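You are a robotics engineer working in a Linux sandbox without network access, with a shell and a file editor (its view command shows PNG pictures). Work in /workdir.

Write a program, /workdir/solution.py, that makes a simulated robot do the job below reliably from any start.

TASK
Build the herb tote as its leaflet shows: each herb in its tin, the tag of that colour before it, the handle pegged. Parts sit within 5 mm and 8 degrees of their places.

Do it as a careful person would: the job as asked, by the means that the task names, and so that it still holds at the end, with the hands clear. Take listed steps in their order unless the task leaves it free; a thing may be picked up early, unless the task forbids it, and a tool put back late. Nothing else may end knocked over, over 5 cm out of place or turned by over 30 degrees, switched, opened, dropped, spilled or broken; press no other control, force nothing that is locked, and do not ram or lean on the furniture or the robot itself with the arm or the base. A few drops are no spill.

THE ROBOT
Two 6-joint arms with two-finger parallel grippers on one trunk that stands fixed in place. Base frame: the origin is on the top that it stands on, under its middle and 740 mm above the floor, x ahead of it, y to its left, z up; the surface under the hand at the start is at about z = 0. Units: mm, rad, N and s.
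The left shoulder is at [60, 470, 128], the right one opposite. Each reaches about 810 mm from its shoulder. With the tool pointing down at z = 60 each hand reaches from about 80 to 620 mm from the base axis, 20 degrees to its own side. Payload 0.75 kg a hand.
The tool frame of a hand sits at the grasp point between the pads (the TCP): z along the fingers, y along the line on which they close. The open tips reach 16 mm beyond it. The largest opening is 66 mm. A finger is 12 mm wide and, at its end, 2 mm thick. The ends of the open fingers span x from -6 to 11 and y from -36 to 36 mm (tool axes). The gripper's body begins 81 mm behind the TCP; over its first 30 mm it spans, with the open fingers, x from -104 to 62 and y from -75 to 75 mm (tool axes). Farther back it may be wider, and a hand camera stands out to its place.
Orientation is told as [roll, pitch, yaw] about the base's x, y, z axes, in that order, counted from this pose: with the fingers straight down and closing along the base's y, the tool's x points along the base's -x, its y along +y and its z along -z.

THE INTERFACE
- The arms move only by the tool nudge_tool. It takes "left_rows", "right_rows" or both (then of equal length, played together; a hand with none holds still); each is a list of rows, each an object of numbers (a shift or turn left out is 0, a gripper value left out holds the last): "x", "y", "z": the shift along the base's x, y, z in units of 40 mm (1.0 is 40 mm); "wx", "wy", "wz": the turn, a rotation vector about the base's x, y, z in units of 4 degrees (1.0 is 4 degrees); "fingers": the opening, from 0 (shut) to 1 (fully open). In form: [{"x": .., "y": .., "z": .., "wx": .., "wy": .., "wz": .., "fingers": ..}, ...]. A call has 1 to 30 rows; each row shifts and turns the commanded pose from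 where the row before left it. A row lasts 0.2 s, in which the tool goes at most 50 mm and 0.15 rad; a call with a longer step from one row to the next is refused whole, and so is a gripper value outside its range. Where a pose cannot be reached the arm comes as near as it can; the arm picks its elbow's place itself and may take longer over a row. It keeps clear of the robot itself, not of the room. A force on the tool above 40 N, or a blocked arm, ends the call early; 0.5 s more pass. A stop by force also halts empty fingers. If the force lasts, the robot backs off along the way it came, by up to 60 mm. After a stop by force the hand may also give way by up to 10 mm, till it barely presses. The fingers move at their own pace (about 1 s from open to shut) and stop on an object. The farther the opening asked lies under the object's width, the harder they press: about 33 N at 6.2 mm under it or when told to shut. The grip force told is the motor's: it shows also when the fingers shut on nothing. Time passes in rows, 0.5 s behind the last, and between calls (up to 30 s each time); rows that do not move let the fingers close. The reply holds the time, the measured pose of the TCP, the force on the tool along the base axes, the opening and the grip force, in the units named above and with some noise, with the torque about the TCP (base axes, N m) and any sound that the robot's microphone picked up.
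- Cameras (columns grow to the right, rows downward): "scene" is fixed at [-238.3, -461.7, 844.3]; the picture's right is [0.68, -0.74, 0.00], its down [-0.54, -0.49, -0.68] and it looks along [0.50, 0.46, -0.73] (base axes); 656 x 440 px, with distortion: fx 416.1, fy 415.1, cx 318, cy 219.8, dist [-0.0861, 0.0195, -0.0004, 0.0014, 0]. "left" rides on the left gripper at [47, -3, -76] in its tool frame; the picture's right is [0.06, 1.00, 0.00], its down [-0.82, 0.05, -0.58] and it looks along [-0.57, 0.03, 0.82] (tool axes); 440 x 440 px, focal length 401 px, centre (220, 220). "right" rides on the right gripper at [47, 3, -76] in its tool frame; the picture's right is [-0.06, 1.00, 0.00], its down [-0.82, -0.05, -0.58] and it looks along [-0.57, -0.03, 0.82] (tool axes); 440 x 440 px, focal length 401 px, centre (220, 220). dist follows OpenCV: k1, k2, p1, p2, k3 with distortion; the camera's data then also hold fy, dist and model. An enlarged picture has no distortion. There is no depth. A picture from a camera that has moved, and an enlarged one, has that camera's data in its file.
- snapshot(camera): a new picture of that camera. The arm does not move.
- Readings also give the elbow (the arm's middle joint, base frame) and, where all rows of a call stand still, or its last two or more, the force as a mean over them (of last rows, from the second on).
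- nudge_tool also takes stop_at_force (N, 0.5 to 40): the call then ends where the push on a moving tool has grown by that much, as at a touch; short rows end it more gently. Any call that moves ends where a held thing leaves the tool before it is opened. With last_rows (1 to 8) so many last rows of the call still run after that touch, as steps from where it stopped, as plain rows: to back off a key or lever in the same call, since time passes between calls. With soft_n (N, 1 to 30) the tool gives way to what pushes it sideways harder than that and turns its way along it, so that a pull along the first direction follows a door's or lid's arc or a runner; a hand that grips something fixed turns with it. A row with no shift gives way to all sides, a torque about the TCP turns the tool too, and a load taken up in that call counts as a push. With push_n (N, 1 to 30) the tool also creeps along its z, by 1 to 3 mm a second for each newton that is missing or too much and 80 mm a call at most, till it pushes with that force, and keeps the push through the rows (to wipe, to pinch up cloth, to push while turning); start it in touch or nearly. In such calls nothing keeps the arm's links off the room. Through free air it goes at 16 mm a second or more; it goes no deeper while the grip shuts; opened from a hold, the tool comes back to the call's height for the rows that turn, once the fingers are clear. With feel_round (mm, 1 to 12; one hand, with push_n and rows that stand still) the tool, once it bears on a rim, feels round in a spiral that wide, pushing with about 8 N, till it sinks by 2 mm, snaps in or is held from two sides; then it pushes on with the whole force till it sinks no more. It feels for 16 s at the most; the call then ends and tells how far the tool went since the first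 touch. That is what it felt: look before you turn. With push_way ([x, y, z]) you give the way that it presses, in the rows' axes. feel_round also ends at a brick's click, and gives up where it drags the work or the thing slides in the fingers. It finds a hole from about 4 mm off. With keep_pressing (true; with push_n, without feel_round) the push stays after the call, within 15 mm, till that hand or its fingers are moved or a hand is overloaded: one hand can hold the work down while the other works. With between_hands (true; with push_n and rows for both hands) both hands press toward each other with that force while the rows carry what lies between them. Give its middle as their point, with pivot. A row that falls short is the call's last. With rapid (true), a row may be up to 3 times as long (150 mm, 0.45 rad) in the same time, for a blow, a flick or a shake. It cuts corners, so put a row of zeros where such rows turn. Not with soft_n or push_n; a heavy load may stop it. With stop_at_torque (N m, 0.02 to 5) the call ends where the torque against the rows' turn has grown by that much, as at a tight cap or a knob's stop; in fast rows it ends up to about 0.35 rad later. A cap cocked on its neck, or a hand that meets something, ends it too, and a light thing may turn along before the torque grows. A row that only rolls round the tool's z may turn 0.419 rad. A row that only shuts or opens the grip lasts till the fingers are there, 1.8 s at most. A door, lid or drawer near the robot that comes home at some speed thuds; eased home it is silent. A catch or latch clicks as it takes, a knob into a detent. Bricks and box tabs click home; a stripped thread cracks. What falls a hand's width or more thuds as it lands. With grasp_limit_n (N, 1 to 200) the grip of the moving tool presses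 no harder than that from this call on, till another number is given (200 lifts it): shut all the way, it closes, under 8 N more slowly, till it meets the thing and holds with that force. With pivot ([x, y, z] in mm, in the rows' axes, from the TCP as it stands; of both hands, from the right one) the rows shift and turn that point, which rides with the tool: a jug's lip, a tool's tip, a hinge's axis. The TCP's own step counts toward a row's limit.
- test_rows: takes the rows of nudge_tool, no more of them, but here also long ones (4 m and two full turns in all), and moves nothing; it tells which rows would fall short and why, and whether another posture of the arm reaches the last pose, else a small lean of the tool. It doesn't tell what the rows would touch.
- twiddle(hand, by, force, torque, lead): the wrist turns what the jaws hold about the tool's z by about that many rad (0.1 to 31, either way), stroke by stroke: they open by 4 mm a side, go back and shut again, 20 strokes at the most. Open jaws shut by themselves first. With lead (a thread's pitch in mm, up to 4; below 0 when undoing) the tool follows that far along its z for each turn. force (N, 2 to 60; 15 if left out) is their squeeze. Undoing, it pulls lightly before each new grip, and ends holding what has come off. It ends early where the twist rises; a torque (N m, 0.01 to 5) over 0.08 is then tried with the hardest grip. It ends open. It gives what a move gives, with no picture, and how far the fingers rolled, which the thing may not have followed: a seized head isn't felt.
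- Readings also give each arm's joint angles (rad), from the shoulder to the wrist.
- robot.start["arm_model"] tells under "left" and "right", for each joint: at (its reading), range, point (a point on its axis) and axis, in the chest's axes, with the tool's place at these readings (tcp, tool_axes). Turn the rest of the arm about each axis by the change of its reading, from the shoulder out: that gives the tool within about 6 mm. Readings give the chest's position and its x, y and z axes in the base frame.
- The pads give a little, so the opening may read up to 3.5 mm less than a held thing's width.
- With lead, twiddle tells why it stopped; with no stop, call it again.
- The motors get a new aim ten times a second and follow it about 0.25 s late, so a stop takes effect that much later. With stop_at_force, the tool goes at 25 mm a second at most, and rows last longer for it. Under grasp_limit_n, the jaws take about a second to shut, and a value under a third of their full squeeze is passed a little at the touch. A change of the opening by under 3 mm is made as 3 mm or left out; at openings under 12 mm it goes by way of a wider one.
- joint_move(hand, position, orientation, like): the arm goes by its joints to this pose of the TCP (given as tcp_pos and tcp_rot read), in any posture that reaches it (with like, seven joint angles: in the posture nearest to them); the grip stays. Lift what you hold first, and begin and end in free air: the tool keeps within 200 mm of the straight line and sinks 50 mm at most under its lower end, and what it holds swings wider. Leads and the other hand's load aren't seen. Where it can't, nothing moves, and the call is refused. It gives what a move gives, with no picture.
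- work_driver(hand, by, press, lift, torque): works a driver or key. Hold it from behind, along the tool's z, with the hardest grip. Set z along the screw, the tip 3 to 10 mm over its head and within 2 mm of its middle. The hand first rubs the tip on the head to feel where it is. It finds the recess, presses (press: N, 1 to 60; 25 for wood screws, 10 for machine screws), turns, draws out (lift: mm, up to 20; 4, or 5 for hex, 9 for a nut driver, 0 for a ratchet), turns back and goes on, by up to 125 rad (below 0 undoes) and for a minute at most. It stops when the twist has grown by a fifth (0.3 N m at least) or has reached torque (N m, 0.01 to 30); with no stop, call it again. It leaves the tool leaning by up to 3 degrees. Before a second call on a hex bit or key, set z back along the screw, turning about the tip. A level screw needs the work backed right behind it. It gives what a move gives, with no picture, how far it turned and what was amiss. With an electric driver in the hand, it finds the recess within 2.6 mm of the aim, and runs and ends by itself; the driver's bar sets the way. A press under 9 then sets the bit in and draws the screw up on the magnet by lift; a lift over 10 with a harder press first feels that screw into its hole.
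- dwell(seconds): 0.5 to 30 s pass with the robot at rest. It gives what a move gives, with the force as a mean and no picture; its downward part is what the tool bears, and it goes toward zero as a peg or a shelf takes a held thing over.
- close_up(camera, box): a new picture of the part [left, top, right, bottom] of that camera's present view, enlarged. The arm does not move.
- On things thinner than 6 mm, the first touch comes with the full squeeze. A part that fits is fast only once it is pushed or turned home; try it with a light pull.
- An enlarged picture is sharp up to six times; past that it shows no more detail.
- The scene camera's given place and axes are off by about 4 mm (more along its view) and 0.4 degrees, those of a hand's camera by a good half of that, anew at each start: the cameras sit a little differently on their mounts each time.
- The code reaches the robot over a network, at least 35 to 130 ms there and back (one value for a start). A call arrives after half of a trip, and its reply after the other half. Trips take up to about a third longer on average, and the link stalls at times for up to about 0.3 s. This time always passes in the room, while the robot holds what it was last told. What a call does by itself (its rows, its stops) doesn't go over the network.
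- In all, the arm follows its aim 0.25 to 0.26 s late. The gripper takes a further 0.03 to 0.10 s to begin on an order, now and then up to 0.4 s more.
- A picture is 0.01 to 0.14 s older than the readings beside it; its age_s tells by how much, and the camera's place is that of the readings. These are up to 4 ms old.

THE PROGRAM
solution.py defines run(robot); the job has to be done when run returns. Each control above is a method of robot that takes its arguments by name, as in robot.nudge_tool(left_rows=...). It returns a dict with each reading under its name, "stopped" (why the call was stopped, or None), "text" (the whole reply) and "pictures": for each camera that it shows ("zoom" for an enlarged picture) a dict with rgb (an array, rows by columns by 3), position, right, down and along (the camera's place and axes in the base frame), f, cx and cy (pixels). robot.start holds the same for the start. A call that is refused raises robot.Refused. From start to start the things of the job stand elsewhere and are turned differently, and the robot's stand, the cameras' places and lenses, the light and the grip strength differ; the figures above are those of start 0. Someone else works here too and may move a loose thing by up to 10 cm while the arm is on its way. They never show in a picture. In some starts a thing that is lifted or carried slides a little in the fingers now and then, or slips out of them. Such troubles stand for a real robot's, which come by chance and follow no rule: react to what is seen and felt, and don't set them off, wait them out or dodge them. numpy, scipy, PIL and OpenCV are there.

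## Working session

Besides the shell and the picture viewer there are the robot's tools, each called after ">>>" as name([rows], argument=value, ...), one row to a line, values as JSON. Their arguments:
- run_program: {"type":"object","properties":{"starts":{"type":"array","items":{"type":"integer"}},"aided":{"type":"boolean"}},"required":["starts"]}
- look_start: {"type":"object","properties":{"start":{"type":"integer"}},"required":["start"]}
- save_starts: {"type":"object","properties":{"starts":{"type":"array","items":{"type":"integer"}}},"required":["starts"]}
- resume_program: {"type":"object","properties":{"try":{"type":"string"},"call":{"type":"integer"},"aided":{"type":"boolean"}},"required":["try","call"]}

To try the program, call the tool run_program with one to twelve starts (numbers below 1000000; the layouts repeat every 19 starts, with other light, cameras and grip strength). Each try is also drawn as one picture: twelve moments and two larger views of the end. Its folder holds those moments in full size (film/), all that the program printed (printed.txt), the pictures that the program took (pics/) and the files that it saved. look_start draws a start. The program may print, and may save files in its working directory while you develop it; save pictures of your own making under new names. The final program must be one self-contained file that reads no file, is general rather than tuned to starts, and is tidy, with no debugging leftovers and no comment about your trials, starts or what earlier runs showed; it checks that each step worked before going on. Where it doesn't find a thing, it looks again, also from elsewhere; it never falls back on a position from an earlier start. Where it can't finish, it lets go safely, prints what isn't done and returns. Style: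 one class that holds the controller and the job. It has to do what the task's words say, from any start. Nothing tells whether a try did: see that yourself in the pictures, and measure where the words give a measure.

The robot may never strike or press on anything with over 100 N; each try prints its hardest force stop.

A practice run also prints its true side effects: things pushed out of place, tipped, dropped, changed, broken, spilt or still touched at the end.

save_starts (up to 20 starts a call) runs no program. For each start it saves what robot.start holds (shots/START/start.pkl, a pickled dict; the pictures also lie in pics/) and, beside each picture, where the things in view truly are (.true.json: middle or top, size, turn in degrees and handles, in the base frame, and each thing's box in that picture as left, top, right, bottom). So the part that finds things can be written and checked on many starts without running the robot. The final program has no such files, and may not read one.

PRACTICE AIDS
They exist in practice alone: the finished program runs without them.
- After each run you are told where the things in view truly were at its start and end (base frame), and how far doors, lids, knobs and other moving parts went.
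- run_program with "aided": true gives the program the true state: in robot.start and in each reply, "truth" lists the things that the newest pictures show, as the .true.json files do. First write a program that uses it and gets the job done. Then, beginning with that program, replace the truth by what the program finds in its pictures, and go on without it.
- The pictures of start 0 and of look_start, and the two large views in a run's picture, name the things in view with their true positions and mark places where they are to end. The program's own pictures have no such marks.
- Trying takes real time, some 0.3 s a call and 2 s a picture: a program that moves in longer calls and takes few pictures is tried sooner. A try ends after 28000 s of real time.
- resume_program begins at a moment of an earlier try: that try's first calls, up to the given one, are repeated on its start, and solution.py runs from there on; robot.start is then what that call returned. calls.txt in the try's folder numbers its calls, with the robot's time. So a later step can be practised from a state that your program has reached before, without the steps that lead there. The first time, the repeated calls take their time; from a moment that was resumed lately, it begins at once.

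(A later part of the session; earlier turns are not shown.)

```bash
cd /workdir; wc -l src/*.py; ls runs | tail -15
```

```text
   107 src/00_head.py
   124 src/10_solids.py
   111 src/15_parts.py
    20 src/17_colours.py
    79 src/18_grasps.py
    64 src/19_places.py
   191 src/20_arm.py
   114 src/25_world.py
    69 src/30_camera.py
   139 src/35_survey.py
   143 src/40_fit.py
   232 src/45_find.py
    97 src/47_fallen.py
   220 src/50_plan.py
   231 src/55_track.py
   311 src/60_handle.py
   131 src/70_job.py
  2383 total
027_start24
027_start25
027_start29
028_start20
028_start21
028_start24
028_start26
028_start27
028_start28
028_start29
028_start31
028_start32
028_start33
028_start34
028_start36
```

```bash
cd /workdir; cat src/70_job.py
```

```text
    # ---------------------------------------------------------------- the job

    def take_stock(self):
        """Calibrates on the leaflet, then finds the parts and what else stands on the table."""
        self.rise()
        leaflet = self.leaflet_pictures()
        if not self.calibrate(leaflet):
            leaflet += self.leaflet_pictures()
            require(self.calibrate(leaflet), "the leaflet was not found")
        views = self.table_pictures()
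        self.learn_light(leaflet, views)
        if not self.find("floor", views):
            views += self.table_pictures(40)
            require(self.find("floor", views), "the tote's floor was not found")
        self.level(views)
        for again in (False, True):
            if again and not set(PLACES) <= set(self.parts):
                views += self.table_pictures(40)
            for name in [name for name in SEARCH_ORDER if name not in self.parts]:
                carried = {"stand": "board", "rack": "slat"}.get(name)
                spots = [self.middle(other) for other in self.parts if kind_of(other) == carried]
                self.find(name, views, np.mean(spots, 0) if spots else None, 50, again and name in PLACES)
        self.room = OUTSKIRTS + [self.leaflet, self.wall]
        self.room += self.strangers(views)

    def align(self, name):
        """Of the poses in which a part looks the same, takes the one that is nearest to its seat."""
        frames = self.where(name) @ PLACES[name].turns
        self.note(name, frames[np.linalg.norm(step_between(frames, self.seat(name))[:, 3:], axis=1).argmin()])

    def misfit(self, name):
        """How far a part is from its place: the shift of its middle, and its turn."""
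        self.align(name)
        model, away = self.parts[name].shape, inverse(self.seat(name)) @ self.where(name)
        turn = np.arccos(min(1, away[2, 2])) if len(model.outline) else np.linalg.norm(spin_of(away[:3, :3]))
        return np.linalg.norm(apply(away, model.middle) - model.middle), turn

    def fits(self, name):
        shift, turn = self.misfit(name)
        return shift < 3.8 and turn < 0.1 and (name != "handle" or self.peg_room() > 0.6)

    def is_home(self, name):
        names = [name, *PLACES[name].base]
        views = self.observe(names[name in HERBS:], self.key_spots(name), 0.5)
        if name in HERBS:
            return names[1] in self.measure(names[1:] + ["floor"], views) and self.fits(name) and self.colour_fits(name, views)
        return name in self.measure(names + ["floor"], views) and self.fits(name)

    def in_the_way(self, name):
        """The loose tags and pegs that lie on a part or where it belongs."""
        corners = self.parts[name].shape.corners
        outline = convex(box(*np.c_[corners.min(0), corners.max(0)]))
        world = gather([(None, frame, outline) for frame in (self.where(name), self.seat(name))])
        return [other for other in TAGS + PEGS if other in self.parts and other not in self.built + [name]
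                and gaps(world, apply(self.where(other), self.parts[other].shape.dots), 0) < 1]

    def clear_away(self, name):
        self.locate(name)
        self.set_aside(name)

    def install(self, name):
        """One try at getting a part into its place, from wherever it is."""
        if "place was lost" in self.troubles.pop(name, ""):
            self.locate("floor")
        if not self.holder_of(name):
            self.locate(name)
            for other in self.in_the_way(name) if name not in TAGS + PEGS else ():
                self.attempt(self.clear_away, other)
                self.empty_hands()
        if self.holder_of(name) or not self.fits(name):
            if name == "handle" and not self.holder_of(name) and self.is_threaded():
                self.even_out()
            else:
                self.put(name, self.fetch(name))
        self.built.append(name)
        require(self.stays(name), "it did not come to rest in its place")

    def stays(self, name):
        """Looks whether a part that counts as built is in its place. If not, it no longer counts."""
        if not self.is_home(name):
            self.built.remove(name)
        return name in self.built

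    def attempt(self, action, name):
        """Tells whether an action on a part went through, and notes the trouble if not."""
        try:
            action(name)
            return True
        except self.mishaps as trouble:
            self.troubles[name] = str(trouble)
            return False

    def empty_hands(self):
        """Sets down what the hands hold: on a free patch or, failing that, right where they are."""
        for hand in HANDS:
            if hand in self.held and not self.attempt(self.set_aside, self.held[hand].name):
                for holder in list(self.held):
                    self.advance(holder, pose(-400 * Z) @ self.tool(holder), -Z)
                    self.let_go(holder)

    def do_step(self, names):
        """Installs the parts of one step of the leaflet, giving each several turns. Tells whether all are in."""
        for name in names * 5:
            if name not in self.built and set(PLACES[name].base) <= {"floor", *self.built}:
                if name == PEGS[0] and PEGS[1] not in self.built and set(PEGS) <= set(self.parts):
                    self.pair_up(PEGS)
                if not self.attempt(self.install, name) and (self.holder_of(name) or name not in self.parts):
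                    self.attempt(self.install, name)
                self.empty_hands()
                if name in PEGS and not self.stays("handle"):
                    self.troubles["handle"] = "it has shifted"
        return all(name in self.built for name in names)

    def build(self):
        """Follows the leaflet, checks the parts that a later step may have knocked off, and tells what is not done."""
        try:
            self.take_stock()
            if all(self.do_step(names) for names in STEPS):
                self.do_step([name for name in TAGS + PEGS if not self.stays(name)])
            for hand in HANDS:
                self.rest(hand)
        except self.mishaps as trouble:
            print(f"The work was stopped: {trouble}.")
        for name in PLACES:
            if name not in self.built:
                print(f"Not in its place: {name} ({self.troubles.get(name, 'an earlier step is not done')}).")


def run(robot):
    ToteBuilder(robot).build()
```

```bash
cd /workdir; cat src/60_handle.py
```

```text
    # ---------------------------------------------------------------- taking and passing

    def approach(self, hand, tool):
        """Travels to a tool pose, with the other hand out of the way."""
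        self.rest(OTHER[hand])
        require(any(self.travel(hand, self.solve(hand, tool)) for _ in range(2)), "no free way was found")

    def advance(self, hand, goal, way):
        """Goes one way to a tool pose, in steps so short that a touch stays light. Tells how far it fell short."""
        short, before = (goal - self.tool(hand))[:3, 3] @ way, np.inf
        while 1 < short < before - 2:
            self.glide(hand, pose(-max(short - 8, 0) * way) @ goal, 6, learn=0)
            short, before = (goal - self.tool(hand))[:3, 3] @ way, short
        return short

    def grasp(self, name, hand, grasp):
        """Shuts a hand on a part, steering by its own camera. Draws back if that fails."""
        def tool_at(back):
            return skewed(self.where(name), skew) @ grasp.tool @ pose(-back * Z)

        play, skew = getattr(grasp, "play", PLAYS[0]), getattr(grasp, "skew", 0)
        opening, tips = min(grasp.span + play, FULL_OPENING), 12 * Z[None]
        start = tool_at(STANDOFF + grasp.depth)
        self.set_fingers(hand, min(opening, self.width[hand]))
        self.approach(hand, start)
        self.set_fingers(hand, opening)
        try:
            for back in np.linspace(STANDOFF + grasp.depth, 20, 3 if grasp.depth else 2):
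                self.glide(hand, tool_at(back))
                self.settle(hand, tool_at(back), tips, 1.5, 3)
                body, views = self.tracked(name), [self.look(hand)]
                self.fit([body], views)
                require(body.support > 0.35 if body.seen > 20
                        else body.support > 0.6 and body.seen > 8 or self.colour_fits(name, views), "it has moved")
                if body.support > 0.45 and body.seen > 12:
                    self.note(name, body.pose)
            self.settle(hand, tool_at(20), tips, 0.8, 4, tool_at(0)[:3, 2])
            require(self.advance(hand, tool_at(0), tool_at(0)[:3, 2]) < 7 and self.settle(hand, tool_at(0), tips, 1.0, 3) < 4,
                    "the fingers met something")
            self.set_fingers(hand, 0, GRIP.get(kind_of(name).split()[-1], 200))
            require(abs(self.width[hand] + 1 - grasp.width) < min(5, 0.5 * grasp.width + 0.5), "the fingers missed it")
        except RuntimeError:
            self.setbacks[hand].append(start @ pose((STANDOFF + grasp.depth) * Z))
            self.set_fingers(hand, opening)
            self.glide(hand, start)
            raise
        grip = inverse(self.tool(hand)) @ self.where(name) @ pose(rotation=about(X, skew))
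        return Record(name=name, grip=grip, grasp=grasp, width=self.width[hand])

    def let_go(self, hand):
        """Opens a hand, as wide as there is room, and draws it back."""
        hold = self.held[hand]
        if hold.name != "handle" or not self.is_threaded():
            self.relax(hand)
        self.parts[hold.name].pose = self.where(hold.name)
        openings = hold.grasp.span + RELEASE + np.array([10, 5, 0])
        room = hand_gaps(self.obstacles(hand), np.array([self.tool(hand)] * 3), openings)
        del self.held[hand]
        self.set_fingers(hand, openings[np.argmax(np.minimum(room, 5))])
        self.glide(hand, self.tool(hand) @ pose(-(RETREAT + hold.grasp.depth) * Z))

    def check_hold(self, hand):
        hold = self.held[hand]
        if self.width[hand] < max(hold.width - 6, 0.4 * hold.width):
            self.lose(hold.name)
            del self.held[hand]
            self.set_fingers(hand, hold.grasp.width)
            require(False, "it slipped out of the fingers")

    def pick(self, name, hand, grasp):
        self.held[hand] = self.grasp(name, hand, grasp)
        self.glide(hand, pose(LIFT * Z) @ self.tool(hand))
        self.check_hold(hand)

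    def hand_over(self, name, taker, grasp, frame):
        giver = OTHER[taker]
        self.approach(giver, frame @ inverse(self.held[giver].grip))
        self.check_hold(giver)
        require(self.measure([name], self.observe([name], self.middle(name)[None], 0.4)), "it was lost from sight")
        self.held[taker] = self.grasp(name, taker, grasp)
        self.let_go(giver)
        self.check_hold(taker)

    def carry(self, name, chain):
        """Picks a part up, unless it is held, and passes it on as planned. Gives the hand that has it in the end."""
        require(chain.cost < np.inf, "no way to hold it was found")
        hand, grasp = chain.steps[0]
        if hand not in self.held:
            self.pick(name, hand, grasp)
        for number, (hand, grasp) in enumerate(chain.steps[1:]):
            self.hand_over(name, hand, grasp, chain.meetings[number])
        return hand

    # ---------------------------------------------------------------- placing

    def best_placing(self, name, hand, goal):
        """The numbers of the way and the seat that suit a part as it sits in the fingers."""
        cost, (way, seat) = self.placings(hand, name, self.present_grasp(hand), goal)
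        require(np.isfinite(cost[0]), "it sat badly in the fingers")
        return way[0], seat[0]

    def set_down(self, name, chain):
        """Takes a part to a place on the table and stands it there, as level as it can be measured to be."""
        hand, goal = self.carry(name, chain), chain.goal
        for look in (True, False):
            way, seat = self.best_placing(name, hand, goal)
            tools = goal.ways[way].moves @ goal.seats[seat] @ inverse(self.held[hand].grip)
            self.approach(hand, tools[0])
            self.check_hold(hand)
            if look:
                self.measure([name], self.observe([name], self.middle(name)[None], 0.6))
        self.glide(hand, pose(8 * Z) @ tools[-1])
        self.advance(hand, tools[-1], -Z)
        self.let_go(hand)

    def set_aside(self, name):
        for self.bold in (False, True):
            chain = self.plan(name, self.parking(name, self.middle(name)))
            if chain.cost < 30:
                break
        self.set_down(name, chain)

    def fetch(self, name):
        """Gets a part into a hand that can put it in its place, by way of the table if that is easier. Gives the hand."""
        chain = self.next_leg(name)
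        if not chain.final:
            self.set_down(name, chain)
            self.locate(name)
            chain = self.plan(name, self.goal(name))
        return self.carry(name, chain)

    def put(self, name, hand):
        """Carries a part to its place in the tote, fits it in and lets go. Backs out if it will not go in."""
        place, hold = PLACES[name], self.held[hand]
        for _ in range(3):
            way, turn = self.best_placing(name, hand, self.goal(name))
            way, hold.grip = place.ways[way], hold.grip @ inverse(place.turns[turn])
            self.approach(hand, self.seat(name) @ way.moves[0] @ inverse(hold.grip))
            if self.line_up(name, hand, way.stages[0].spots, 1.0) < 8:
                break
        insert = self.thread if name == "handle" else self.insert
        for number, stage in enumerate(way.stages):
            try:
                require(any(insert(name, hand, stage, spread) for spread in (0.4, 0.6, 0.8, 1, 1.3, 1)),
                        "it would not go in")
            except RuntimeError:
                self.setbacks[hand].append(self.seat(name) @ way.moves[-1] @ inverse(hold.grip))
                for move in way.moves[4 * number + 1::-1]:
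                    self.glide(hand, self.seat(name) @ move @ inverse(hold.grip), 10, learn=0)
                raise
        if name == "handle":
            self.shuffle(hand)
        self.let_go(hand)
        if name != "handle":
            self.parts[name].pose = self.seat(name)

    def line_up(self, name, hand, spots, error, loose=0 * Z):
        """Measures a held part against its base, to so small an error. Tells how much they were off."""
        def offset():
            return inverse(self.seat(name)) @ self.where(name)

        self.check_hold(hand)
        before, names = offset(), [name, *PLACES[name].base]
        views = self.observe(names, apply(self.where(name), spots), error, loose)
        seen = self.measure(names + ["floor"], views)
        require(name in seen, "it was lost from sight")
        require(seen.intersection(names[1:]), "its place was lost from sight")
        return np.linalg.norm(step_between(before, offset()) * np.repeat([1, 60], 3))

    def insert(self, name, hand, stage, spread):
        """One try at lowering a part into its place: measures, pecks at each opening and pushes. Tells whether it went in."""
        place, hold = PLACES[name], self.held[hand]
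        up, size = self.seat(name)[:3, 2], np.abs(stage.spots).max() + 30

        def tool_at(distance, aside=0 * Z, turn=0.0):
            return pose(aside) @ self.seat(name) @ pose(distance * Z, about(Z, turn)) @ inverse(hold.grip)

        def shifts():
            """Where the part's spots are, from where they belong."""
            return apply(self.where(name), stage.spots) - apply(self.seat(name), stage.spots)

        def sideways():
            return np.cross(np.cross(up, shifts().mean(0)), up)

        def heights():
            """How far the part's spots have yet to go, as the cameras see it."""
            self.check_hold(hand)
            views = self.glance(self.surroundings(name, apply(self.where(name), stage.spots)))
            self.measure([name, *place.base, "floor"], views)
            return shifts() @ up

        for _ in range(3):
            self.glide(hand, tool_at(stage.hover))
            self.settle(hand, tool_at(stage.hover), apply(hold.grip, stage.spots), 2, 4, up)
            if self.line_up(name, hand, stage.spots, 0.15 + 0.25 * place.play, up) < 6:
                break
        aside = 0 * Z
        for mouth in stage.mouths:
            for peck in range(5):
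                stray = spread * min(peck, 2) / 2 * self.random.normal(size=4)
                self.peck(hand, tool_at(mouth, aside + np.cross(up, stray[:3]), stray[3] / size),
                          apply(hold.grip, stage.spots), up, 0.5 * place.play)
                if (shifts() @ up).mean() < mouth - 3.2 and self.advance(hand, tool_at(mouth - 5, sideways()), -up) < 2.5:
                    ahead = heights()
                    if ahead.max() < mouth - 2 and np.ptp(ahead) < 6:
                        aside = sideways() / 2
                        break
                    if len(ahead) > 2:
                        caught = np.linalg.lstsq(stage.spots, ahead - ahead.mean())[0]
                        aside = aside - 0.9 * self.seat(name)[:3, :3] @ unit(caught)
            else:
                return False
        for _ in range(3):
            short, ahead = self.advance(hand, tool_at(stage.end - 1, aside), -up), heights()
            if ahead.max() < stage.end + 2.5 or short > 4:
                break
        return ahead.max() < stage.end + 4

    def peck(self, hand, tool, spots, back, within):
        """Takes spots of a held part from just before to a little beyond where they are at a tool pose.

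        Joints stick and slip, so where one of them alone moves the spots nearly that way, the others hold still.
        """
        q, spot = self.solve(hand, tool), apply(tool, spots.mean(0))
        jacobian = self.jacobian(hand, q, spot)
        rates = back @ jacobian[:3]
        shares = np.abs(rates) / np.linalg.norm(jacobian.T * np.repeat([1, 80], 3), axis=1)
        alone = np.eye(6)[shares.argmax()] / rates[shares.argmax()]
        step = alone if shares.max() > 0.9 else np.linalg.solve(jacobian, np.r_[back, 0 * Z])
        gate = self.tool(hand, q + 4.5 * step)
        self.glide(hand, gate, 8)
        self.settle(hand, gate, spots, within, 9, unit(jacobian[:3] @ step))
        ahead = (apply(self.tool(hand), spots.mean(0)) - spot) @ back
        self.follow(hand, [self.joints(hand) - (ahead + 6.5) * step], 4, learn=0)

    # ---------------------------------------------------------------- the handle between its boards

    def lean(self, board):
        """How far an end board's hole is, along the tote, from where it would be upright."""
        return apply(inverse(self.seat("handle")) @ self.where(board), HOLE_Z * Z)[0] - PLACES[board].at[0]

    def thread(self, name, hand, stage, spread):
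        """One try at getting an end of the handle through a board. Tells whether it went in.

        The board leans away from a touch, so the end creeps on in small circles till it can lean no farther.
        """
        hold, mouth = self.held[hand], stage.mouths[0]
        back = (self.seat(name) @ stage.start)[:3, :3] @ stage.back

        def go(distance, within, aside=0 * Z):
            tool = pose(aside) @ self.seat(name) @ stage.start @ pose(distance * stage.back) @ inverse(hold.grip)
            self.glide(hand, tool, 7, learn=0)
            self.settle(hand, tool, apply(hold.grip, stage.spots), within, 3, back)
            return tool

        def depth():
            """How far the end has passed the board's face, as that leans now."""
            ahead = (apply(self.where(name), stage.spots[0]) - apply(self.seat(name) @ stage.start, stage.spots[0])) @ back
            return mouth + self.lean(stage.board) * (self.seat(name)[:3, 0] @ back) - ahead

        for _ in range(4):
            go(stage.hover, 1.0)
            if self.line_up(name, hand, stage.spots, 0.4) < 3:
                break
        for step, distance in enumerate(np.arange(stage.hover + depth() + 2.5, mouth - 10, -2.5)):
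            go(distance, 0.6, min(0.5 * step, 1.5) * spread * about(back, 2.4 * step) @ unit(np.cross(back, Z)))
        for distance in (mouth - 12, *np.linspace(mouth - 22, stage.end, int((mouth - stage.end) / 25) + 1)):
            self.advance(hand, go(distance, 1.2), -back)
            self.line_up(name, hand, stage.spots[:1], 1.0)
            if depth() < (mouth - distance) / 2 - 3.5:
                return False
        return True

    def handle_shift(self):
        return apply(inverse(self.seat("handle")), self.middle("handle"))[0]

    def peg_room(self):
        """The least gap that the head of a peg yet to go in will have to its board."""
        extras = [side * (self.handle_shift() - self.lean(board)) for side, board in zip((-1, 1), BOARDS)]
        return HEAD_GAP + min((extra for extra, peg in zip(extras, PEGS) if peg not in self.built), default=0)

    def is_threaded(self):
        ends = apply(inverse(self.seat("handle")) @ self.where("handle"), PEG_HOLES)
        return (np.abs(ends) < (195, 5, 6)).all()

    def shuffle(self, hand):
        """Works the threaded handle to and fro in ever shorter strokes, which leaves the boards upright and it centred."""
        def tool_at(shift):
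            return self.seat("handle") @ pose((shift, 0, 1.25)) @ inverse(self.held[hand].grip)

        for _ in range(3):
            self.measure(["handle", *BOARDS, "floor"], self.observe(["handle", *BOARDS], self.key_spots("handle"), 0.5))
            if abs(self.handle_shift()) < 1.2 and self.peg_room() > 1.7 and max(map(abs, map(self.lean, BOARDS))) < 3.5:
                break
            for shift in STROKES:
                self.glide(hand, tool_at(shift), 8, learn=0)
            self.settle(hand, tool_at(0), apply(self.held[hand].grip, PEG_HOLES), 1.0, 3)

    def even_out(self):
        """Takes hold of the threaded handle to centre it."""
        self.align("handle")
        strokes = Record(moves=pose(np.outer((-10, 10, 0), self.where("handle")[:3, 0])), cost=0)
        chain = self.plan("handle", Record(seats=self.where("handle")[None], costs=np.zeros(1), ways=[strokes]))
        require(chain.cost < np.inf, "no way to hold it was found")
        hand, grasp = chain.steps[0]
        self.held[hand] = self.grasp("handle", hand, grasp)
        self.shuffle(hand)
        self.let_go(hand)
        for peg in set(PEGS).intersection(self.built):
            self.parts[peg].pose = self.seat(peg)
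```

```bash
cd /workdir; cat src/55_track.py; cat src/40_fit.py
```

```text
    # ---------------------------------------------------------------- keeping track of the parts

    def glance(self, points):
        """Pictures of some points by all the cameras that face them as they stand."""
        return [view for view in (self.look_at(camera, points) for camera in self.mount) if view]

    def visit(self, hand, q, points):
        """The picture, if any, that an empty hand gets of some points from a posture."""
        if not self.travel(hand, q):
            return []
        self.set_fingers(hand, FULL_OPENING)
        return [view for view in [self.look_at(hand, points)] if view]

    def free_hands(self, spot):
        return sorted((hand for hand in HANDS if hand not in self.held), key=lambda hand: -SIDE[hand] * spot[1])

    def surroundings(self, name, spots):
        corners = apply(self.where(name), self.parts[name].shape.corners)
        corners = corners[np.linalg.norm(corners - spots[:, None], axis=-1).min(0) < 240]
        return np.vstack([corners] + [spot + box(*[(-40, 40)] * 3) for spot in spots])

    def insight(self, view, names, worlds, spots):
        """How firmly a view fixes a part, or the first against the others, at each spot: inverse covariances."""
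        firm = []
        for name, world in zip(names, worlds):
            points, _, across = self.edges_seen(self.parts[name].shape, self.where(name), view, world)
            weight = 1 / (1 + ((points - spots[:, None]) ** 2).sum(-1) / 45 ** 2)
            firm.append(np.einsum("sn,na,nb->sab", weight, across, across) + 1e-3 * np.eye(3))
        doubt = np.linalg.inv(firm[0]) + (np.linalg.inv(sum(firm[1:])) if firm[1:] else 0)
        return np.linalg.inv(doubt + 0.3 ** 2 * np.eye(3))

    def observe(self, names, spots, error, loose=0 * Z):
        """Pictures from as many places as it takes to measure a part, or one against others, with so small an error."""
        region, squash = self.surroundings(names[0], spots), np.eye(3) - 0.7 * np.outer(loose, loose)
        centre, near = (region.min(0) + region.max(0)) / 2, np.clip(1.15 * np.linalg.norm(np.ptp(region, axis=0)), 180, 400)

        def doubt(known):
            return np.sqrt(np.linalg.eigvalsh(squash @ np.linalg.inv(known) @ squash)[:, -1].mean())

        def gain(view):
            return self.insight(view, names, [self.blockers(view, [name]) for name in names], spots)

        views = self.glance(region)
        known = sum(map(gain, views), np.tile(np.eye(3) / 9, (len(spots), 1, 1)))
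        for hand in self.free_hands(centre):
            if doubt(known) < error:
                break
            postures, lens = self.vantages(hand, centre, near, near + 170)[:36], self.view_of(hand, self.lens[hand])
            worlds = [self.obstacles(hand, [name]) for name in names]
            gains = [self.insight(Record(**{**vars(lens), "pose": eye}), names, worlds, spots)
                     for eye in self.tool(hand, postures) @ self.mount[hand]]
            for _ in range(min(3, len(gains))):
                costs = [doubt(known + more) for more in gains] + 3e-5 * np.abs(postures - self.joints(hand)) @ SWING
                best = np.argmin(costs)
                if doubt(known) < error or doubt(known + gains[best]) > 0.95 * doubt(known):
                    break
                gains[best] = 0
                for view in self.visit(hand, postures[best], region):
                    views.append(view)
                    known = known + gain(view)
            if len(self.held) < 1 and doubt(known) > 2 * error:
                self.rest(hand)
            else:
                break
        return views

    def tote_edges(self):
        """The floor's edges with those of the slats and tags, which tell better how far it has slid along itself."""
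        edges = [SHAPES["floor"].edges]
        for name in set(SLATS + TAGS).intersection(self.built):
            frame, own = inverse(self.where("floor")) @ self.where(name), self.parts[name].shape.edges
            own = own[np.abs(own[:, 3]) < 0.5]
            edges.append(np.c_[apply(frame, own[:, :3]), own[:, 3:] @ frame[:3, :3].T])
        return np.vstack(edges)

    def tracked(self, name, leeway=1.0):
        """A part as a body to be fitted, with the doubt that goes with how it is held or rests."""
        hand, model = self.holder_of(name), self.parts[name].shape
        size = model.size.max()
        if hand:
            tool, lever = self.tool(hand), np.linalg.norm((self.load(hand) - 11 * Z)[:, ::2], axis=1).max()
            tilt = min(0.07, 3 / size + 0.005)
            body = self.body(name, self.where(name), np.array([2, 1.2, 2]), [tilt, min(0.15, 6 / lever), tilt])
            body.pivot, body.doubt = apply(tool, 11 * Z), np.kron(np.eye(2), tool[:3, :3]) @ body.doubt
        elif name in BOARDS and name in self.built:
            body = self.body(name, self.where(name), 1.2, 0.008)
            body.pivot, hinge = body.pose[:3, 3], body.pose[:3, 1]
            body.doubt[3:, 3:] += 0.028 * np.outer(hinge, hinge)
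        else:
            tilt = 2.5 / size if name != "floor" else 0.003
            body = self.body(name, self.where(name), 1.5, np.array([tilt, tilt, 2.5 / size]))
        if name == "handle" or hand and name in SLATS:
            body.doubt[:3, :3] += 3 * np.outer(body.pose[:3, 0], body.pose[:3, 0])
        if name == "floor" and (self.holder_of("handle") or "handle" in self.built):
            body.doubt[:3, :3] += 4 * np.outer(body.pose[:3, 0], body.pose[:3, 0])
            body.model = Record(**{**vars(model), "edges": self.tote_edges()})
        body.doubt *= leeway
        return body

    def note(self, name, frame, without=()):
        """Takes a measured pose for true. What is built moves with the floor."""
        hand = self.holder_of(name)
        if hand:
            self.held[hand].grip = inverse(self.tool(hand)) @ frame
        if name == "floor":
            for other in set(self.built) - set(without):
                self.parts[other].pose = frame @ inverse(self.where(name)) @ self.parts[other].pose
        self.parts[name].pose = frame

    def measure(self, names, views):
        """Updates the poses of parts from pictures. Gives the names of those that the pictures bear out.

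        A part that fits poorly is sought farther off, and a long one also further along itself.
        """
        def merit(body):
            prior = self.tracked(body.name)
            step = step_between(pose(prior.pivot), body.pose @ inverse(prior.pose) @ pose(prior.pivot))
            return body.seen * (body.support - 0.3) - 12 * np.log1p(np.sum(np.linalg.solve(prior.doubt, step) ** 2) / 5)

        def refitted(name, frame, leeway):
            body = self.tracked(name, leeway)
            body.pose = frame
            self.fit([body], result.views)
            return body

        bodies = [self.tracked(name) for name in dict.fromkeys(names)]
        result, changed = self.fit(bodies, views), False
        for k, body in enumerate(bodies if result else ()):
            for leeway in (2, 3.5):
                if bodies[k].support < 0.58 and body.seen > 12:
                    bodies[k] = max(bodies[k], refitted(body.name, self.where(body.name), leeway), key=merit)
            if body.name in SLATS + ("handle",) and body.seen > 12 and (k == 0 or body.name == "handle"):
                slid = max((refitted(body.name, bodies[k].pose @ pose(shift * X), 0.8) for shift in (0, -12, -6, 6, 12)),
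                           key=merit)
                if np.linalg.norm(slid.pose[:3, 3] - bodies[k].pose[:3, 3]) > 3.5:
                    bodies[k] = slid
            changed |= np.abs(apply(bodies[k].pose, body.model.corners) - apply(body.pose, body.model.corners)).max() > 1
            bodies[k].doubt = body.doubt / 2
        if changed:
            self.fit(bodies, views)
        good = {body.name: body.pose for body in bodies
                if body.support > 0.42 and body.seen > max(12, len(body.model.edges) / 11)}
        for name, frame in good.items():
            self.note(name, frame, good)
        return set(good)

    def colour_shares(self, name, views):
        """How much of a part shows its colour in pictures: where it should be, and a little aside in each direction."""
        model, shown = self.parts[name].shape, []
        points = apply(self.where(name), model.core) + 14 * unit(box(*[(0, -1, 1)] * 3))[:, None]
        for view in views:
            pixels = self.project(view, points).round().astype(int)
            seen = ((pixels >= 0) & (pixels < view.size)).all((0, 2))
            seen[seen] = ~hidden(self.blockers(view, [name]), view.pose[:3, 3], points[0, seen], -2)
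            shown.append(self.shows(view, model.colours)[pixels[:, seen, 1], pixels[:, seen, 0]])
        shown = np.hstack(shown)
        return shown.mean(1) if shown.shape[1] > 15 else None

    def colour_fits(self, name, views):
        shares = self.colour_shares(name, views)
        return shares is None or shares[0] > max(0.4, 0.7 * shares.max())

    def look_round(self, centre, radius, count):
        """Pictures of a patch of the table, from sides as unlike as can be."""
        region, near = centre + box((-radius, radius), (-radius, radius), (-20, 20)), np.clip(2.6 * radius, 180, 400)
        views, ways = [view for view in [self.look_at("scene", region)] if view], [-Z]
        for hand in self.free_hands(centre):
            if len(ways) <= count:
                self.rest(OTHER[hand])
                postures, world = self.vantages(hand, centre, near, near + 110), self.obstacles(hand)
                eyes = (self.tool(hand, postures) @ self.mount[hand])[:, :3, 3]
                clear = [not hidden(world, eye, centre[None] + 45 * unit(eye - centre))[0] for eye in eyes]
                sides = unit(eyes - centre)
                fitness = np.where(clear & (sides[:, 2] > 0.4), 0.5 * sides[:, 2], -9) if len(eyes) else np.zeros(0)
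                while len(ways) <= count and (fitness > 0).any():
                    best = np.argmax(fitness + np.linalg.norm(sides[:, None] - ways, axis=-1).min(1))
                    fitness[best], fresh = -9, self.visit(hand, postures[best], region)
                    views, ways = views + fresh, ways + [sides[best]] * len(fresh)
        return views

    def find(self, name, views, centre=None, radius=0, anyhow=False):
        """Searches pictures for a part: resting on the table, round a spot or all over, or else lying anyhow."""
        area = (TABLE_LOW, TABLE_HIGH) if centre is None else (centre[:2] - radius, centre[:2] + radius)
        found = [(self.search(name, views, area), 0.04), (anyhow and self.rummage(name, views), 0.1)]
        found = [body for body, least in found if body and body.support > 0.46 and body.merit > least]
        if found:
            body = max(found, key=lambda body: body.support)
            self.parts.setdefault(name, Record(shape=body.model, pose=body.pose))
            turned = name == "floor" and body.pose[:3, 0] @ self.where(name)[:3, 0] < 0
            self.note(name, body.pose @ pose(rotation=TWO_WAYS[int(turned)]))
        return bool(found)

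    def middle(self, name):
        return apply(self.where(name), self.parts[name].shape.middle)

    def key_spots(self, name):
        return apply(self.where(name), PEG_HOLES) if name == "handle" else self.middle(name)[None]

    def confirm(self, name, anyhow=False):
        """Takes a close look at a loose part. Tells whether it is about where it was thought to be."""
        centre = self.middle(name)
        if name in TAGS and (anyhow or centre[2] < 60):
            return self.find(name, self.look_round(centre, 40, 4), centre, 20, anyhow)
        return bool(self.measure([name], self.observe([name], self.key_spots(name), 0.45)))

    def review(self, centre, views):
        """Measures the loose things round a spot again, and takes the parts among them that are gone for fallen."""
        for name in [name for name in self.parts if name not in self.built + ["floor"] and not self.holder_of(name)]:
            near = np.linalg.norm((self.middle(name) - centre)[:2]) < 200
            if near and not self.measure([name], views) and name in PLACES and not self.colour_fits(name, views):
                self.lose(name)

    def lose(self, name):
        self.fallen[name] = self.middle(name) * [1, 1, 0] + 20 * Z
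        del self.parts[name]

    def locate(self, name):
        """Makes sure where a loose part lies now, and searches ever wider if it is gone."""
        if name in self.parts and self.confirm(name):
            return
        centre = self.middle(name) * [1, 1, 0] + 20 * Z if name in self.parts else self.fallen.get(name)
        views = [] if centre is None else self.look_round(centre, 130 + SHAPES[kind_of(name)].size.max() / 4, 6)
        if views and name not in self.parts:
            self.review(centre, views)
        if not (views and self.find(name, views, centre, 140, name != "floor")):
            views += self.table_pictures(40)
            require(self.find(name, views, anyhow=name != "floor"), "it was not found")
        for other in [other for other in self.fallen if other not in self.parts]:
            self.find(other, views, self.fallen[other], 140, True)
        self.confirm(name, True)

    # ---------------------------------------------------------------- measuring parts by their edges

    def blockers(self, view, without=()):
        """All that may stand between a camera and what it looks at."""
        arms = [entry for hand in HANDS
                for entry in self.arm_solids(hand, self.motors(hand, view.told[hand]) + self.offset[hand],
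                                             view.width[hand])]
        world = gather(arms + self.fixed_solids() + self.part_solids(without) + [("room", np.eye(4), self.leaflet)])
        world.planes[(world.planes @ np.r_[view.pose[:3, 3], 1]).max(1) < 12, :, 3] = 1e6
        return world

    def tones(self, view):
        """The picture as logarithms of brightness and of two colour ratios."""
        if not hasattr(view, "tones"):
            view.tones = cv2.transform(np.log(view.rgb * self.gain[view.camera] + np.float32(12)),
                                       np.array([[0.25, 0.5, 0.25], [1, -1, 0], [0, -1, 1]]))
        return view.tones

    @staticmethod
    def edges_of(model, frame, eye):
        """Points on a part's edges and outline as seen from an eye, and the edges' directions."""
        local = apply(inverse(frame), eye)
        edges, (z, radius) = [model.edges], model.outline.T
        for side in (1, -1):
            angle = np.arctan2(local[1], local[0]) + side * np.arccos(np.minimum(radius / np.hypot(*local[:2]), 1))
            edges.append(np.c_[radius * np.cos(angle), radius * np.sin(angle), z, np.outer(np.ones(len(z)), Z)])
        edges = np.vstack(edges)
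        return apply(frame, edges[:, :3]), edges[:, 3:] @ frame[:3, :3].T

    def edges_seen(self, model, frame, view, world):
        """The points on a part's edges that a view shows, with the directions along and across the edges."""
        eye = view.pose[:3, 3]
        points, along = self.edges_of(model, frame, eye)
        pixels, sight = self.project(view, points), points - eye
        across = np.cross(unit(sight), along)
        seen = np.flatnonzero(((pixels > 3) & (pixels < view.size - 4)).all(1)
                              & (np.linalg.norm(across, axis=1) > 0.15) & (sight @ view.pose[:3, 2] > 40))
        if len(seen):
            seen = seen[~hidden(model.bulk, apply(inverse(frame), eye), apply(inverse(frame), points[seen]),
                                1.2 if len(model.outline) else 0.3)]
            seen = seen[~hidden(world, eye, points[seen], 0.3)]
        return points[seen], along[seen], unit(across[seen])

    def edge_marks(self, model, frame, view, world, reach):
        """For points on a part's edges: where across them, within reach, the picture changes, and how much."""
        points, along, across = self.edges_seen(model, frame, view, world)
        if len(points) < 4:
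            return None
        sight = points - view.pose[:3, 3]
        grain = np.median(np.linalg.norm(sight, axis=1)) / view.focal
        step = max(reach / 24, 0.5 * grain)
        half = max(round(reach / step), 4) + 3
        offsets = np.arange(-half, half + 1) * step
        picture = cv2.GaussianBlur(self.tones(view), (0, 0), max(0.6, 0.8 * step / grain))
        spots = self.project(view, points[:, None, None] + offsets[:, None, None] * across[:, None, None]
                             + np.array([[-1.2], [0], [1.2]]) * along[:, None, None]).astype(np.float32)
        profile = cv2.remap(picture, spots.reshape(len(points), -1, 2), None, cv2.INTER_LINEAR,
                            borderMode=cv2.BORDER_REPLICATE).reshape(len(points), -1, 3, 3).mean(2)
        change = np.linalg.norm((profile[:, 4:] - profile[:, :-4]) * (1, 1.3, 1.3), axis=-1)
        before, here, after = change[:, :-2], change[:, 1:-1], change[:, 2:]
        strength = np.where((here > before) & (here >= after), here ** 2 / (here ** 2 + 0.06 ** 2), 0)
        strength *= np.sqrt(here / (here + 0.15))
        places = offsets[3:-3] + step * (after - before) / np.maximum(2 * (2 * here - before - after), 1e-6)
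        best = np.argsort(-strength, axis=1)[:, :6]
        return Record(points=points, across=across, grain=np.full(len(points), grain),
                      places=np.take_along_axis(places, best, 1), strength=np.take_along_axis(strength, best, 1),
                      turns=np.cross(sight, across) @ view.pose[:3, :2])

    @staticmethod
    def mark_fit(marks, shifts, blur):
        """How well each of an edge point's marks agrees with that point shifted across its edge."""
        width = np.hypot(blur, 0.8 * marks.grain)[:, None]
        return marks.strength * np.exp(-0.5 * ((marks.places - shifts[..., None]) / width) ** 2)

    def best_shift(self, marks, slopes, reach, caution):
        """Tries many poses, given in units of their doubt, for the one that meets the most edges."""
        chosen = self.random.permutation(len(slopes))[:500]
        marks, slopes = chosen_rows(marks, chosen), slopes[chosen]
        grid = np.linspace(-1.5 * reach, 1.5 * reach, 121)
        tries = self.random.normal(size=(2000, slopes.shape[1])) * np.linspace(0, 1.3, 2000)[:, None]
        scale = np.sqrt((slopes ** 2).mean(0)) + 1e-6
        for blur in np.geomspace(max(reach / 7, 0.7), 0.7, 4):
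            table = self.mark_fit(marks, grid[:, None], blur).max(-1)
            table[[0, -1]] = table.mean(0)
            cells = np.clip((tries @ slopes.T - grid[0]) / (grid[1] - grid[0]) + 0.5, 0, 120).astype(np.int16)
            score = table[cells, np.arange(len(slopes))].mean(1) - caution * (tries ** 2).sum(1)
            leaders = tries[np.argsort(-score)[:30]]
            shake = self.random.normal(size=(900, len(scale))) * np.minimum(0.45 * blur / scale, 0.5)
            tries = np.vstack([leaders, np.tile(leaders, (30, 1)) + shake])
        return leaders[0]

    def fit(self, bodies, views, worlds=None):
        """Fits the poses of parts to the edges in pictures, and notes how well these bear each one out.

        A body has a model, a pose, a name, and its doubt: a pivot and a 6 x 6 matrix of likely steps about it.
        """
        worlds = worlds or [[self.blockers(view, [body.name]) for view in views] for body in bodies]
        count, views = 6 * len(bodies), [Record(**{**vars(view), "tones": self.tones(view)}) for view in views]
        starts, eyes = [body.pose for body in bodies], [view.pose for view in views]
        values, mixed = np.zeros(count + 2 * len(views)), len({view.camera for view in views}) > 1
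        wobble = [np.hypot(AIM_DOUBT, mixed * 1.2 / np.linalg.norm(eye[:3, 3] - bodies[0].pivot)) for eye in eyes]
        for stage in range(3):
            found, searches = [], []
            for b, body in enumerate(bodies):
                turns = skew(apply(body.pose, body.model.corners) - body.pivot) @ body.doubt[3:]
                sweep = np.linalg.norm(body.doubt[:3]) + 0.7 * np.linalg.norm(turns, axis=(1, 2)).mean()
                reach = np.clip(1.5 * sweep, 4, 25) if stage == 0 else 4.0 - stage
                for v, view in enumerate(views):
                    marks = self.edge_marks(body.model, body.pose, view, worlds[b][v], reach)
                    if marks:
                        marks.slopes = np.zeros((len(marks.points), len(values)))
                        marks.slopes[:, 6 * b:6 * b + 6] = np.c_[
                            marks.across, np.cross(marks.points - body.pivot, marks.across)] @ body.doubt
                        marks.slopes[:, count + 2 * v:count + 2 * v + 2] = -wobble[v] * marks.turns
                        marks.view, marks.body = np.full((2, len(marks.points)), [[v], [b]])
                        found.append(marks)
                body.support, body.seen = 0.0, 0
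                searches.append((slice(6 * b, 6 * b + 6), reach, 0.003))
            if not found:
                return None
            marks, origin = joined(found), values * (stage > 0)
            aims = [(slice(k, k + 2), 4.0, 0.015) for k in range(count, len(values), 2) if mixed and len(views) < 15]
            for columns, reach, caution in aims * (len(bodies) > 1) + searches + aims if stage == 0 else ():
                own, values[columns] = chosen_rows(marks, marks.slopes[:, columns].any(1)), 0
                if len(own.points):
                    own.places = own.places - (own.slopes @ values)[:, None]
                    values[columns] = self.best_shift(own, own.slopes[:, columns], reach, caution + 1.5 / len(own.points))
            for blur in ((1.2, 0.9), (0.9, 0.7, 0.5, 0.5), (0.5, 0.4, 0.4))[stage]:
                agreement = self.mark_fit(marks, marks.slopes @ (values - origin), blur)
                wanted = np.take_along_axis(marks.places, agreement.argmax(1)[:, None], 1)[:, 0]
                weighted = marks.slopes.T * agreement.max(1) / (0.7 ** 2 + (2 * marks.grain) ** 2)
                certainty = weighted @ marks.slopes + np.eye(len(values))
                values = np.linalg.solve(certainty, weighted @ (wanted + marks.slopes @ origin))
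            for b, body in enumerate(bodies):
                body.pose = moved(pose(body.pivot), body.doubt @ values[6 * b:6 * b + 6]) @ pose(-body.pivot) @ starts[b]
            for v, view in enumerate(views):
                view.pose = eyes[v] @ pose(rotation=spin(np.r_[wobble[v] * values[count + 2 * v:][:2], 0]))
        agreement = self.mark_fit(marks, marks.slopes @ (values - origin), 0.5).max(1)
        for b, body in enumerate(bodies):
            if (marks.body == b).any():
                body.support, body.seen = agreement[marks.body == b].mean(), (marks.body == b).sum()
        return Record(marks=marks, views=views, agreement=agreement, covariance=np.linalg.inv(certainty))
```

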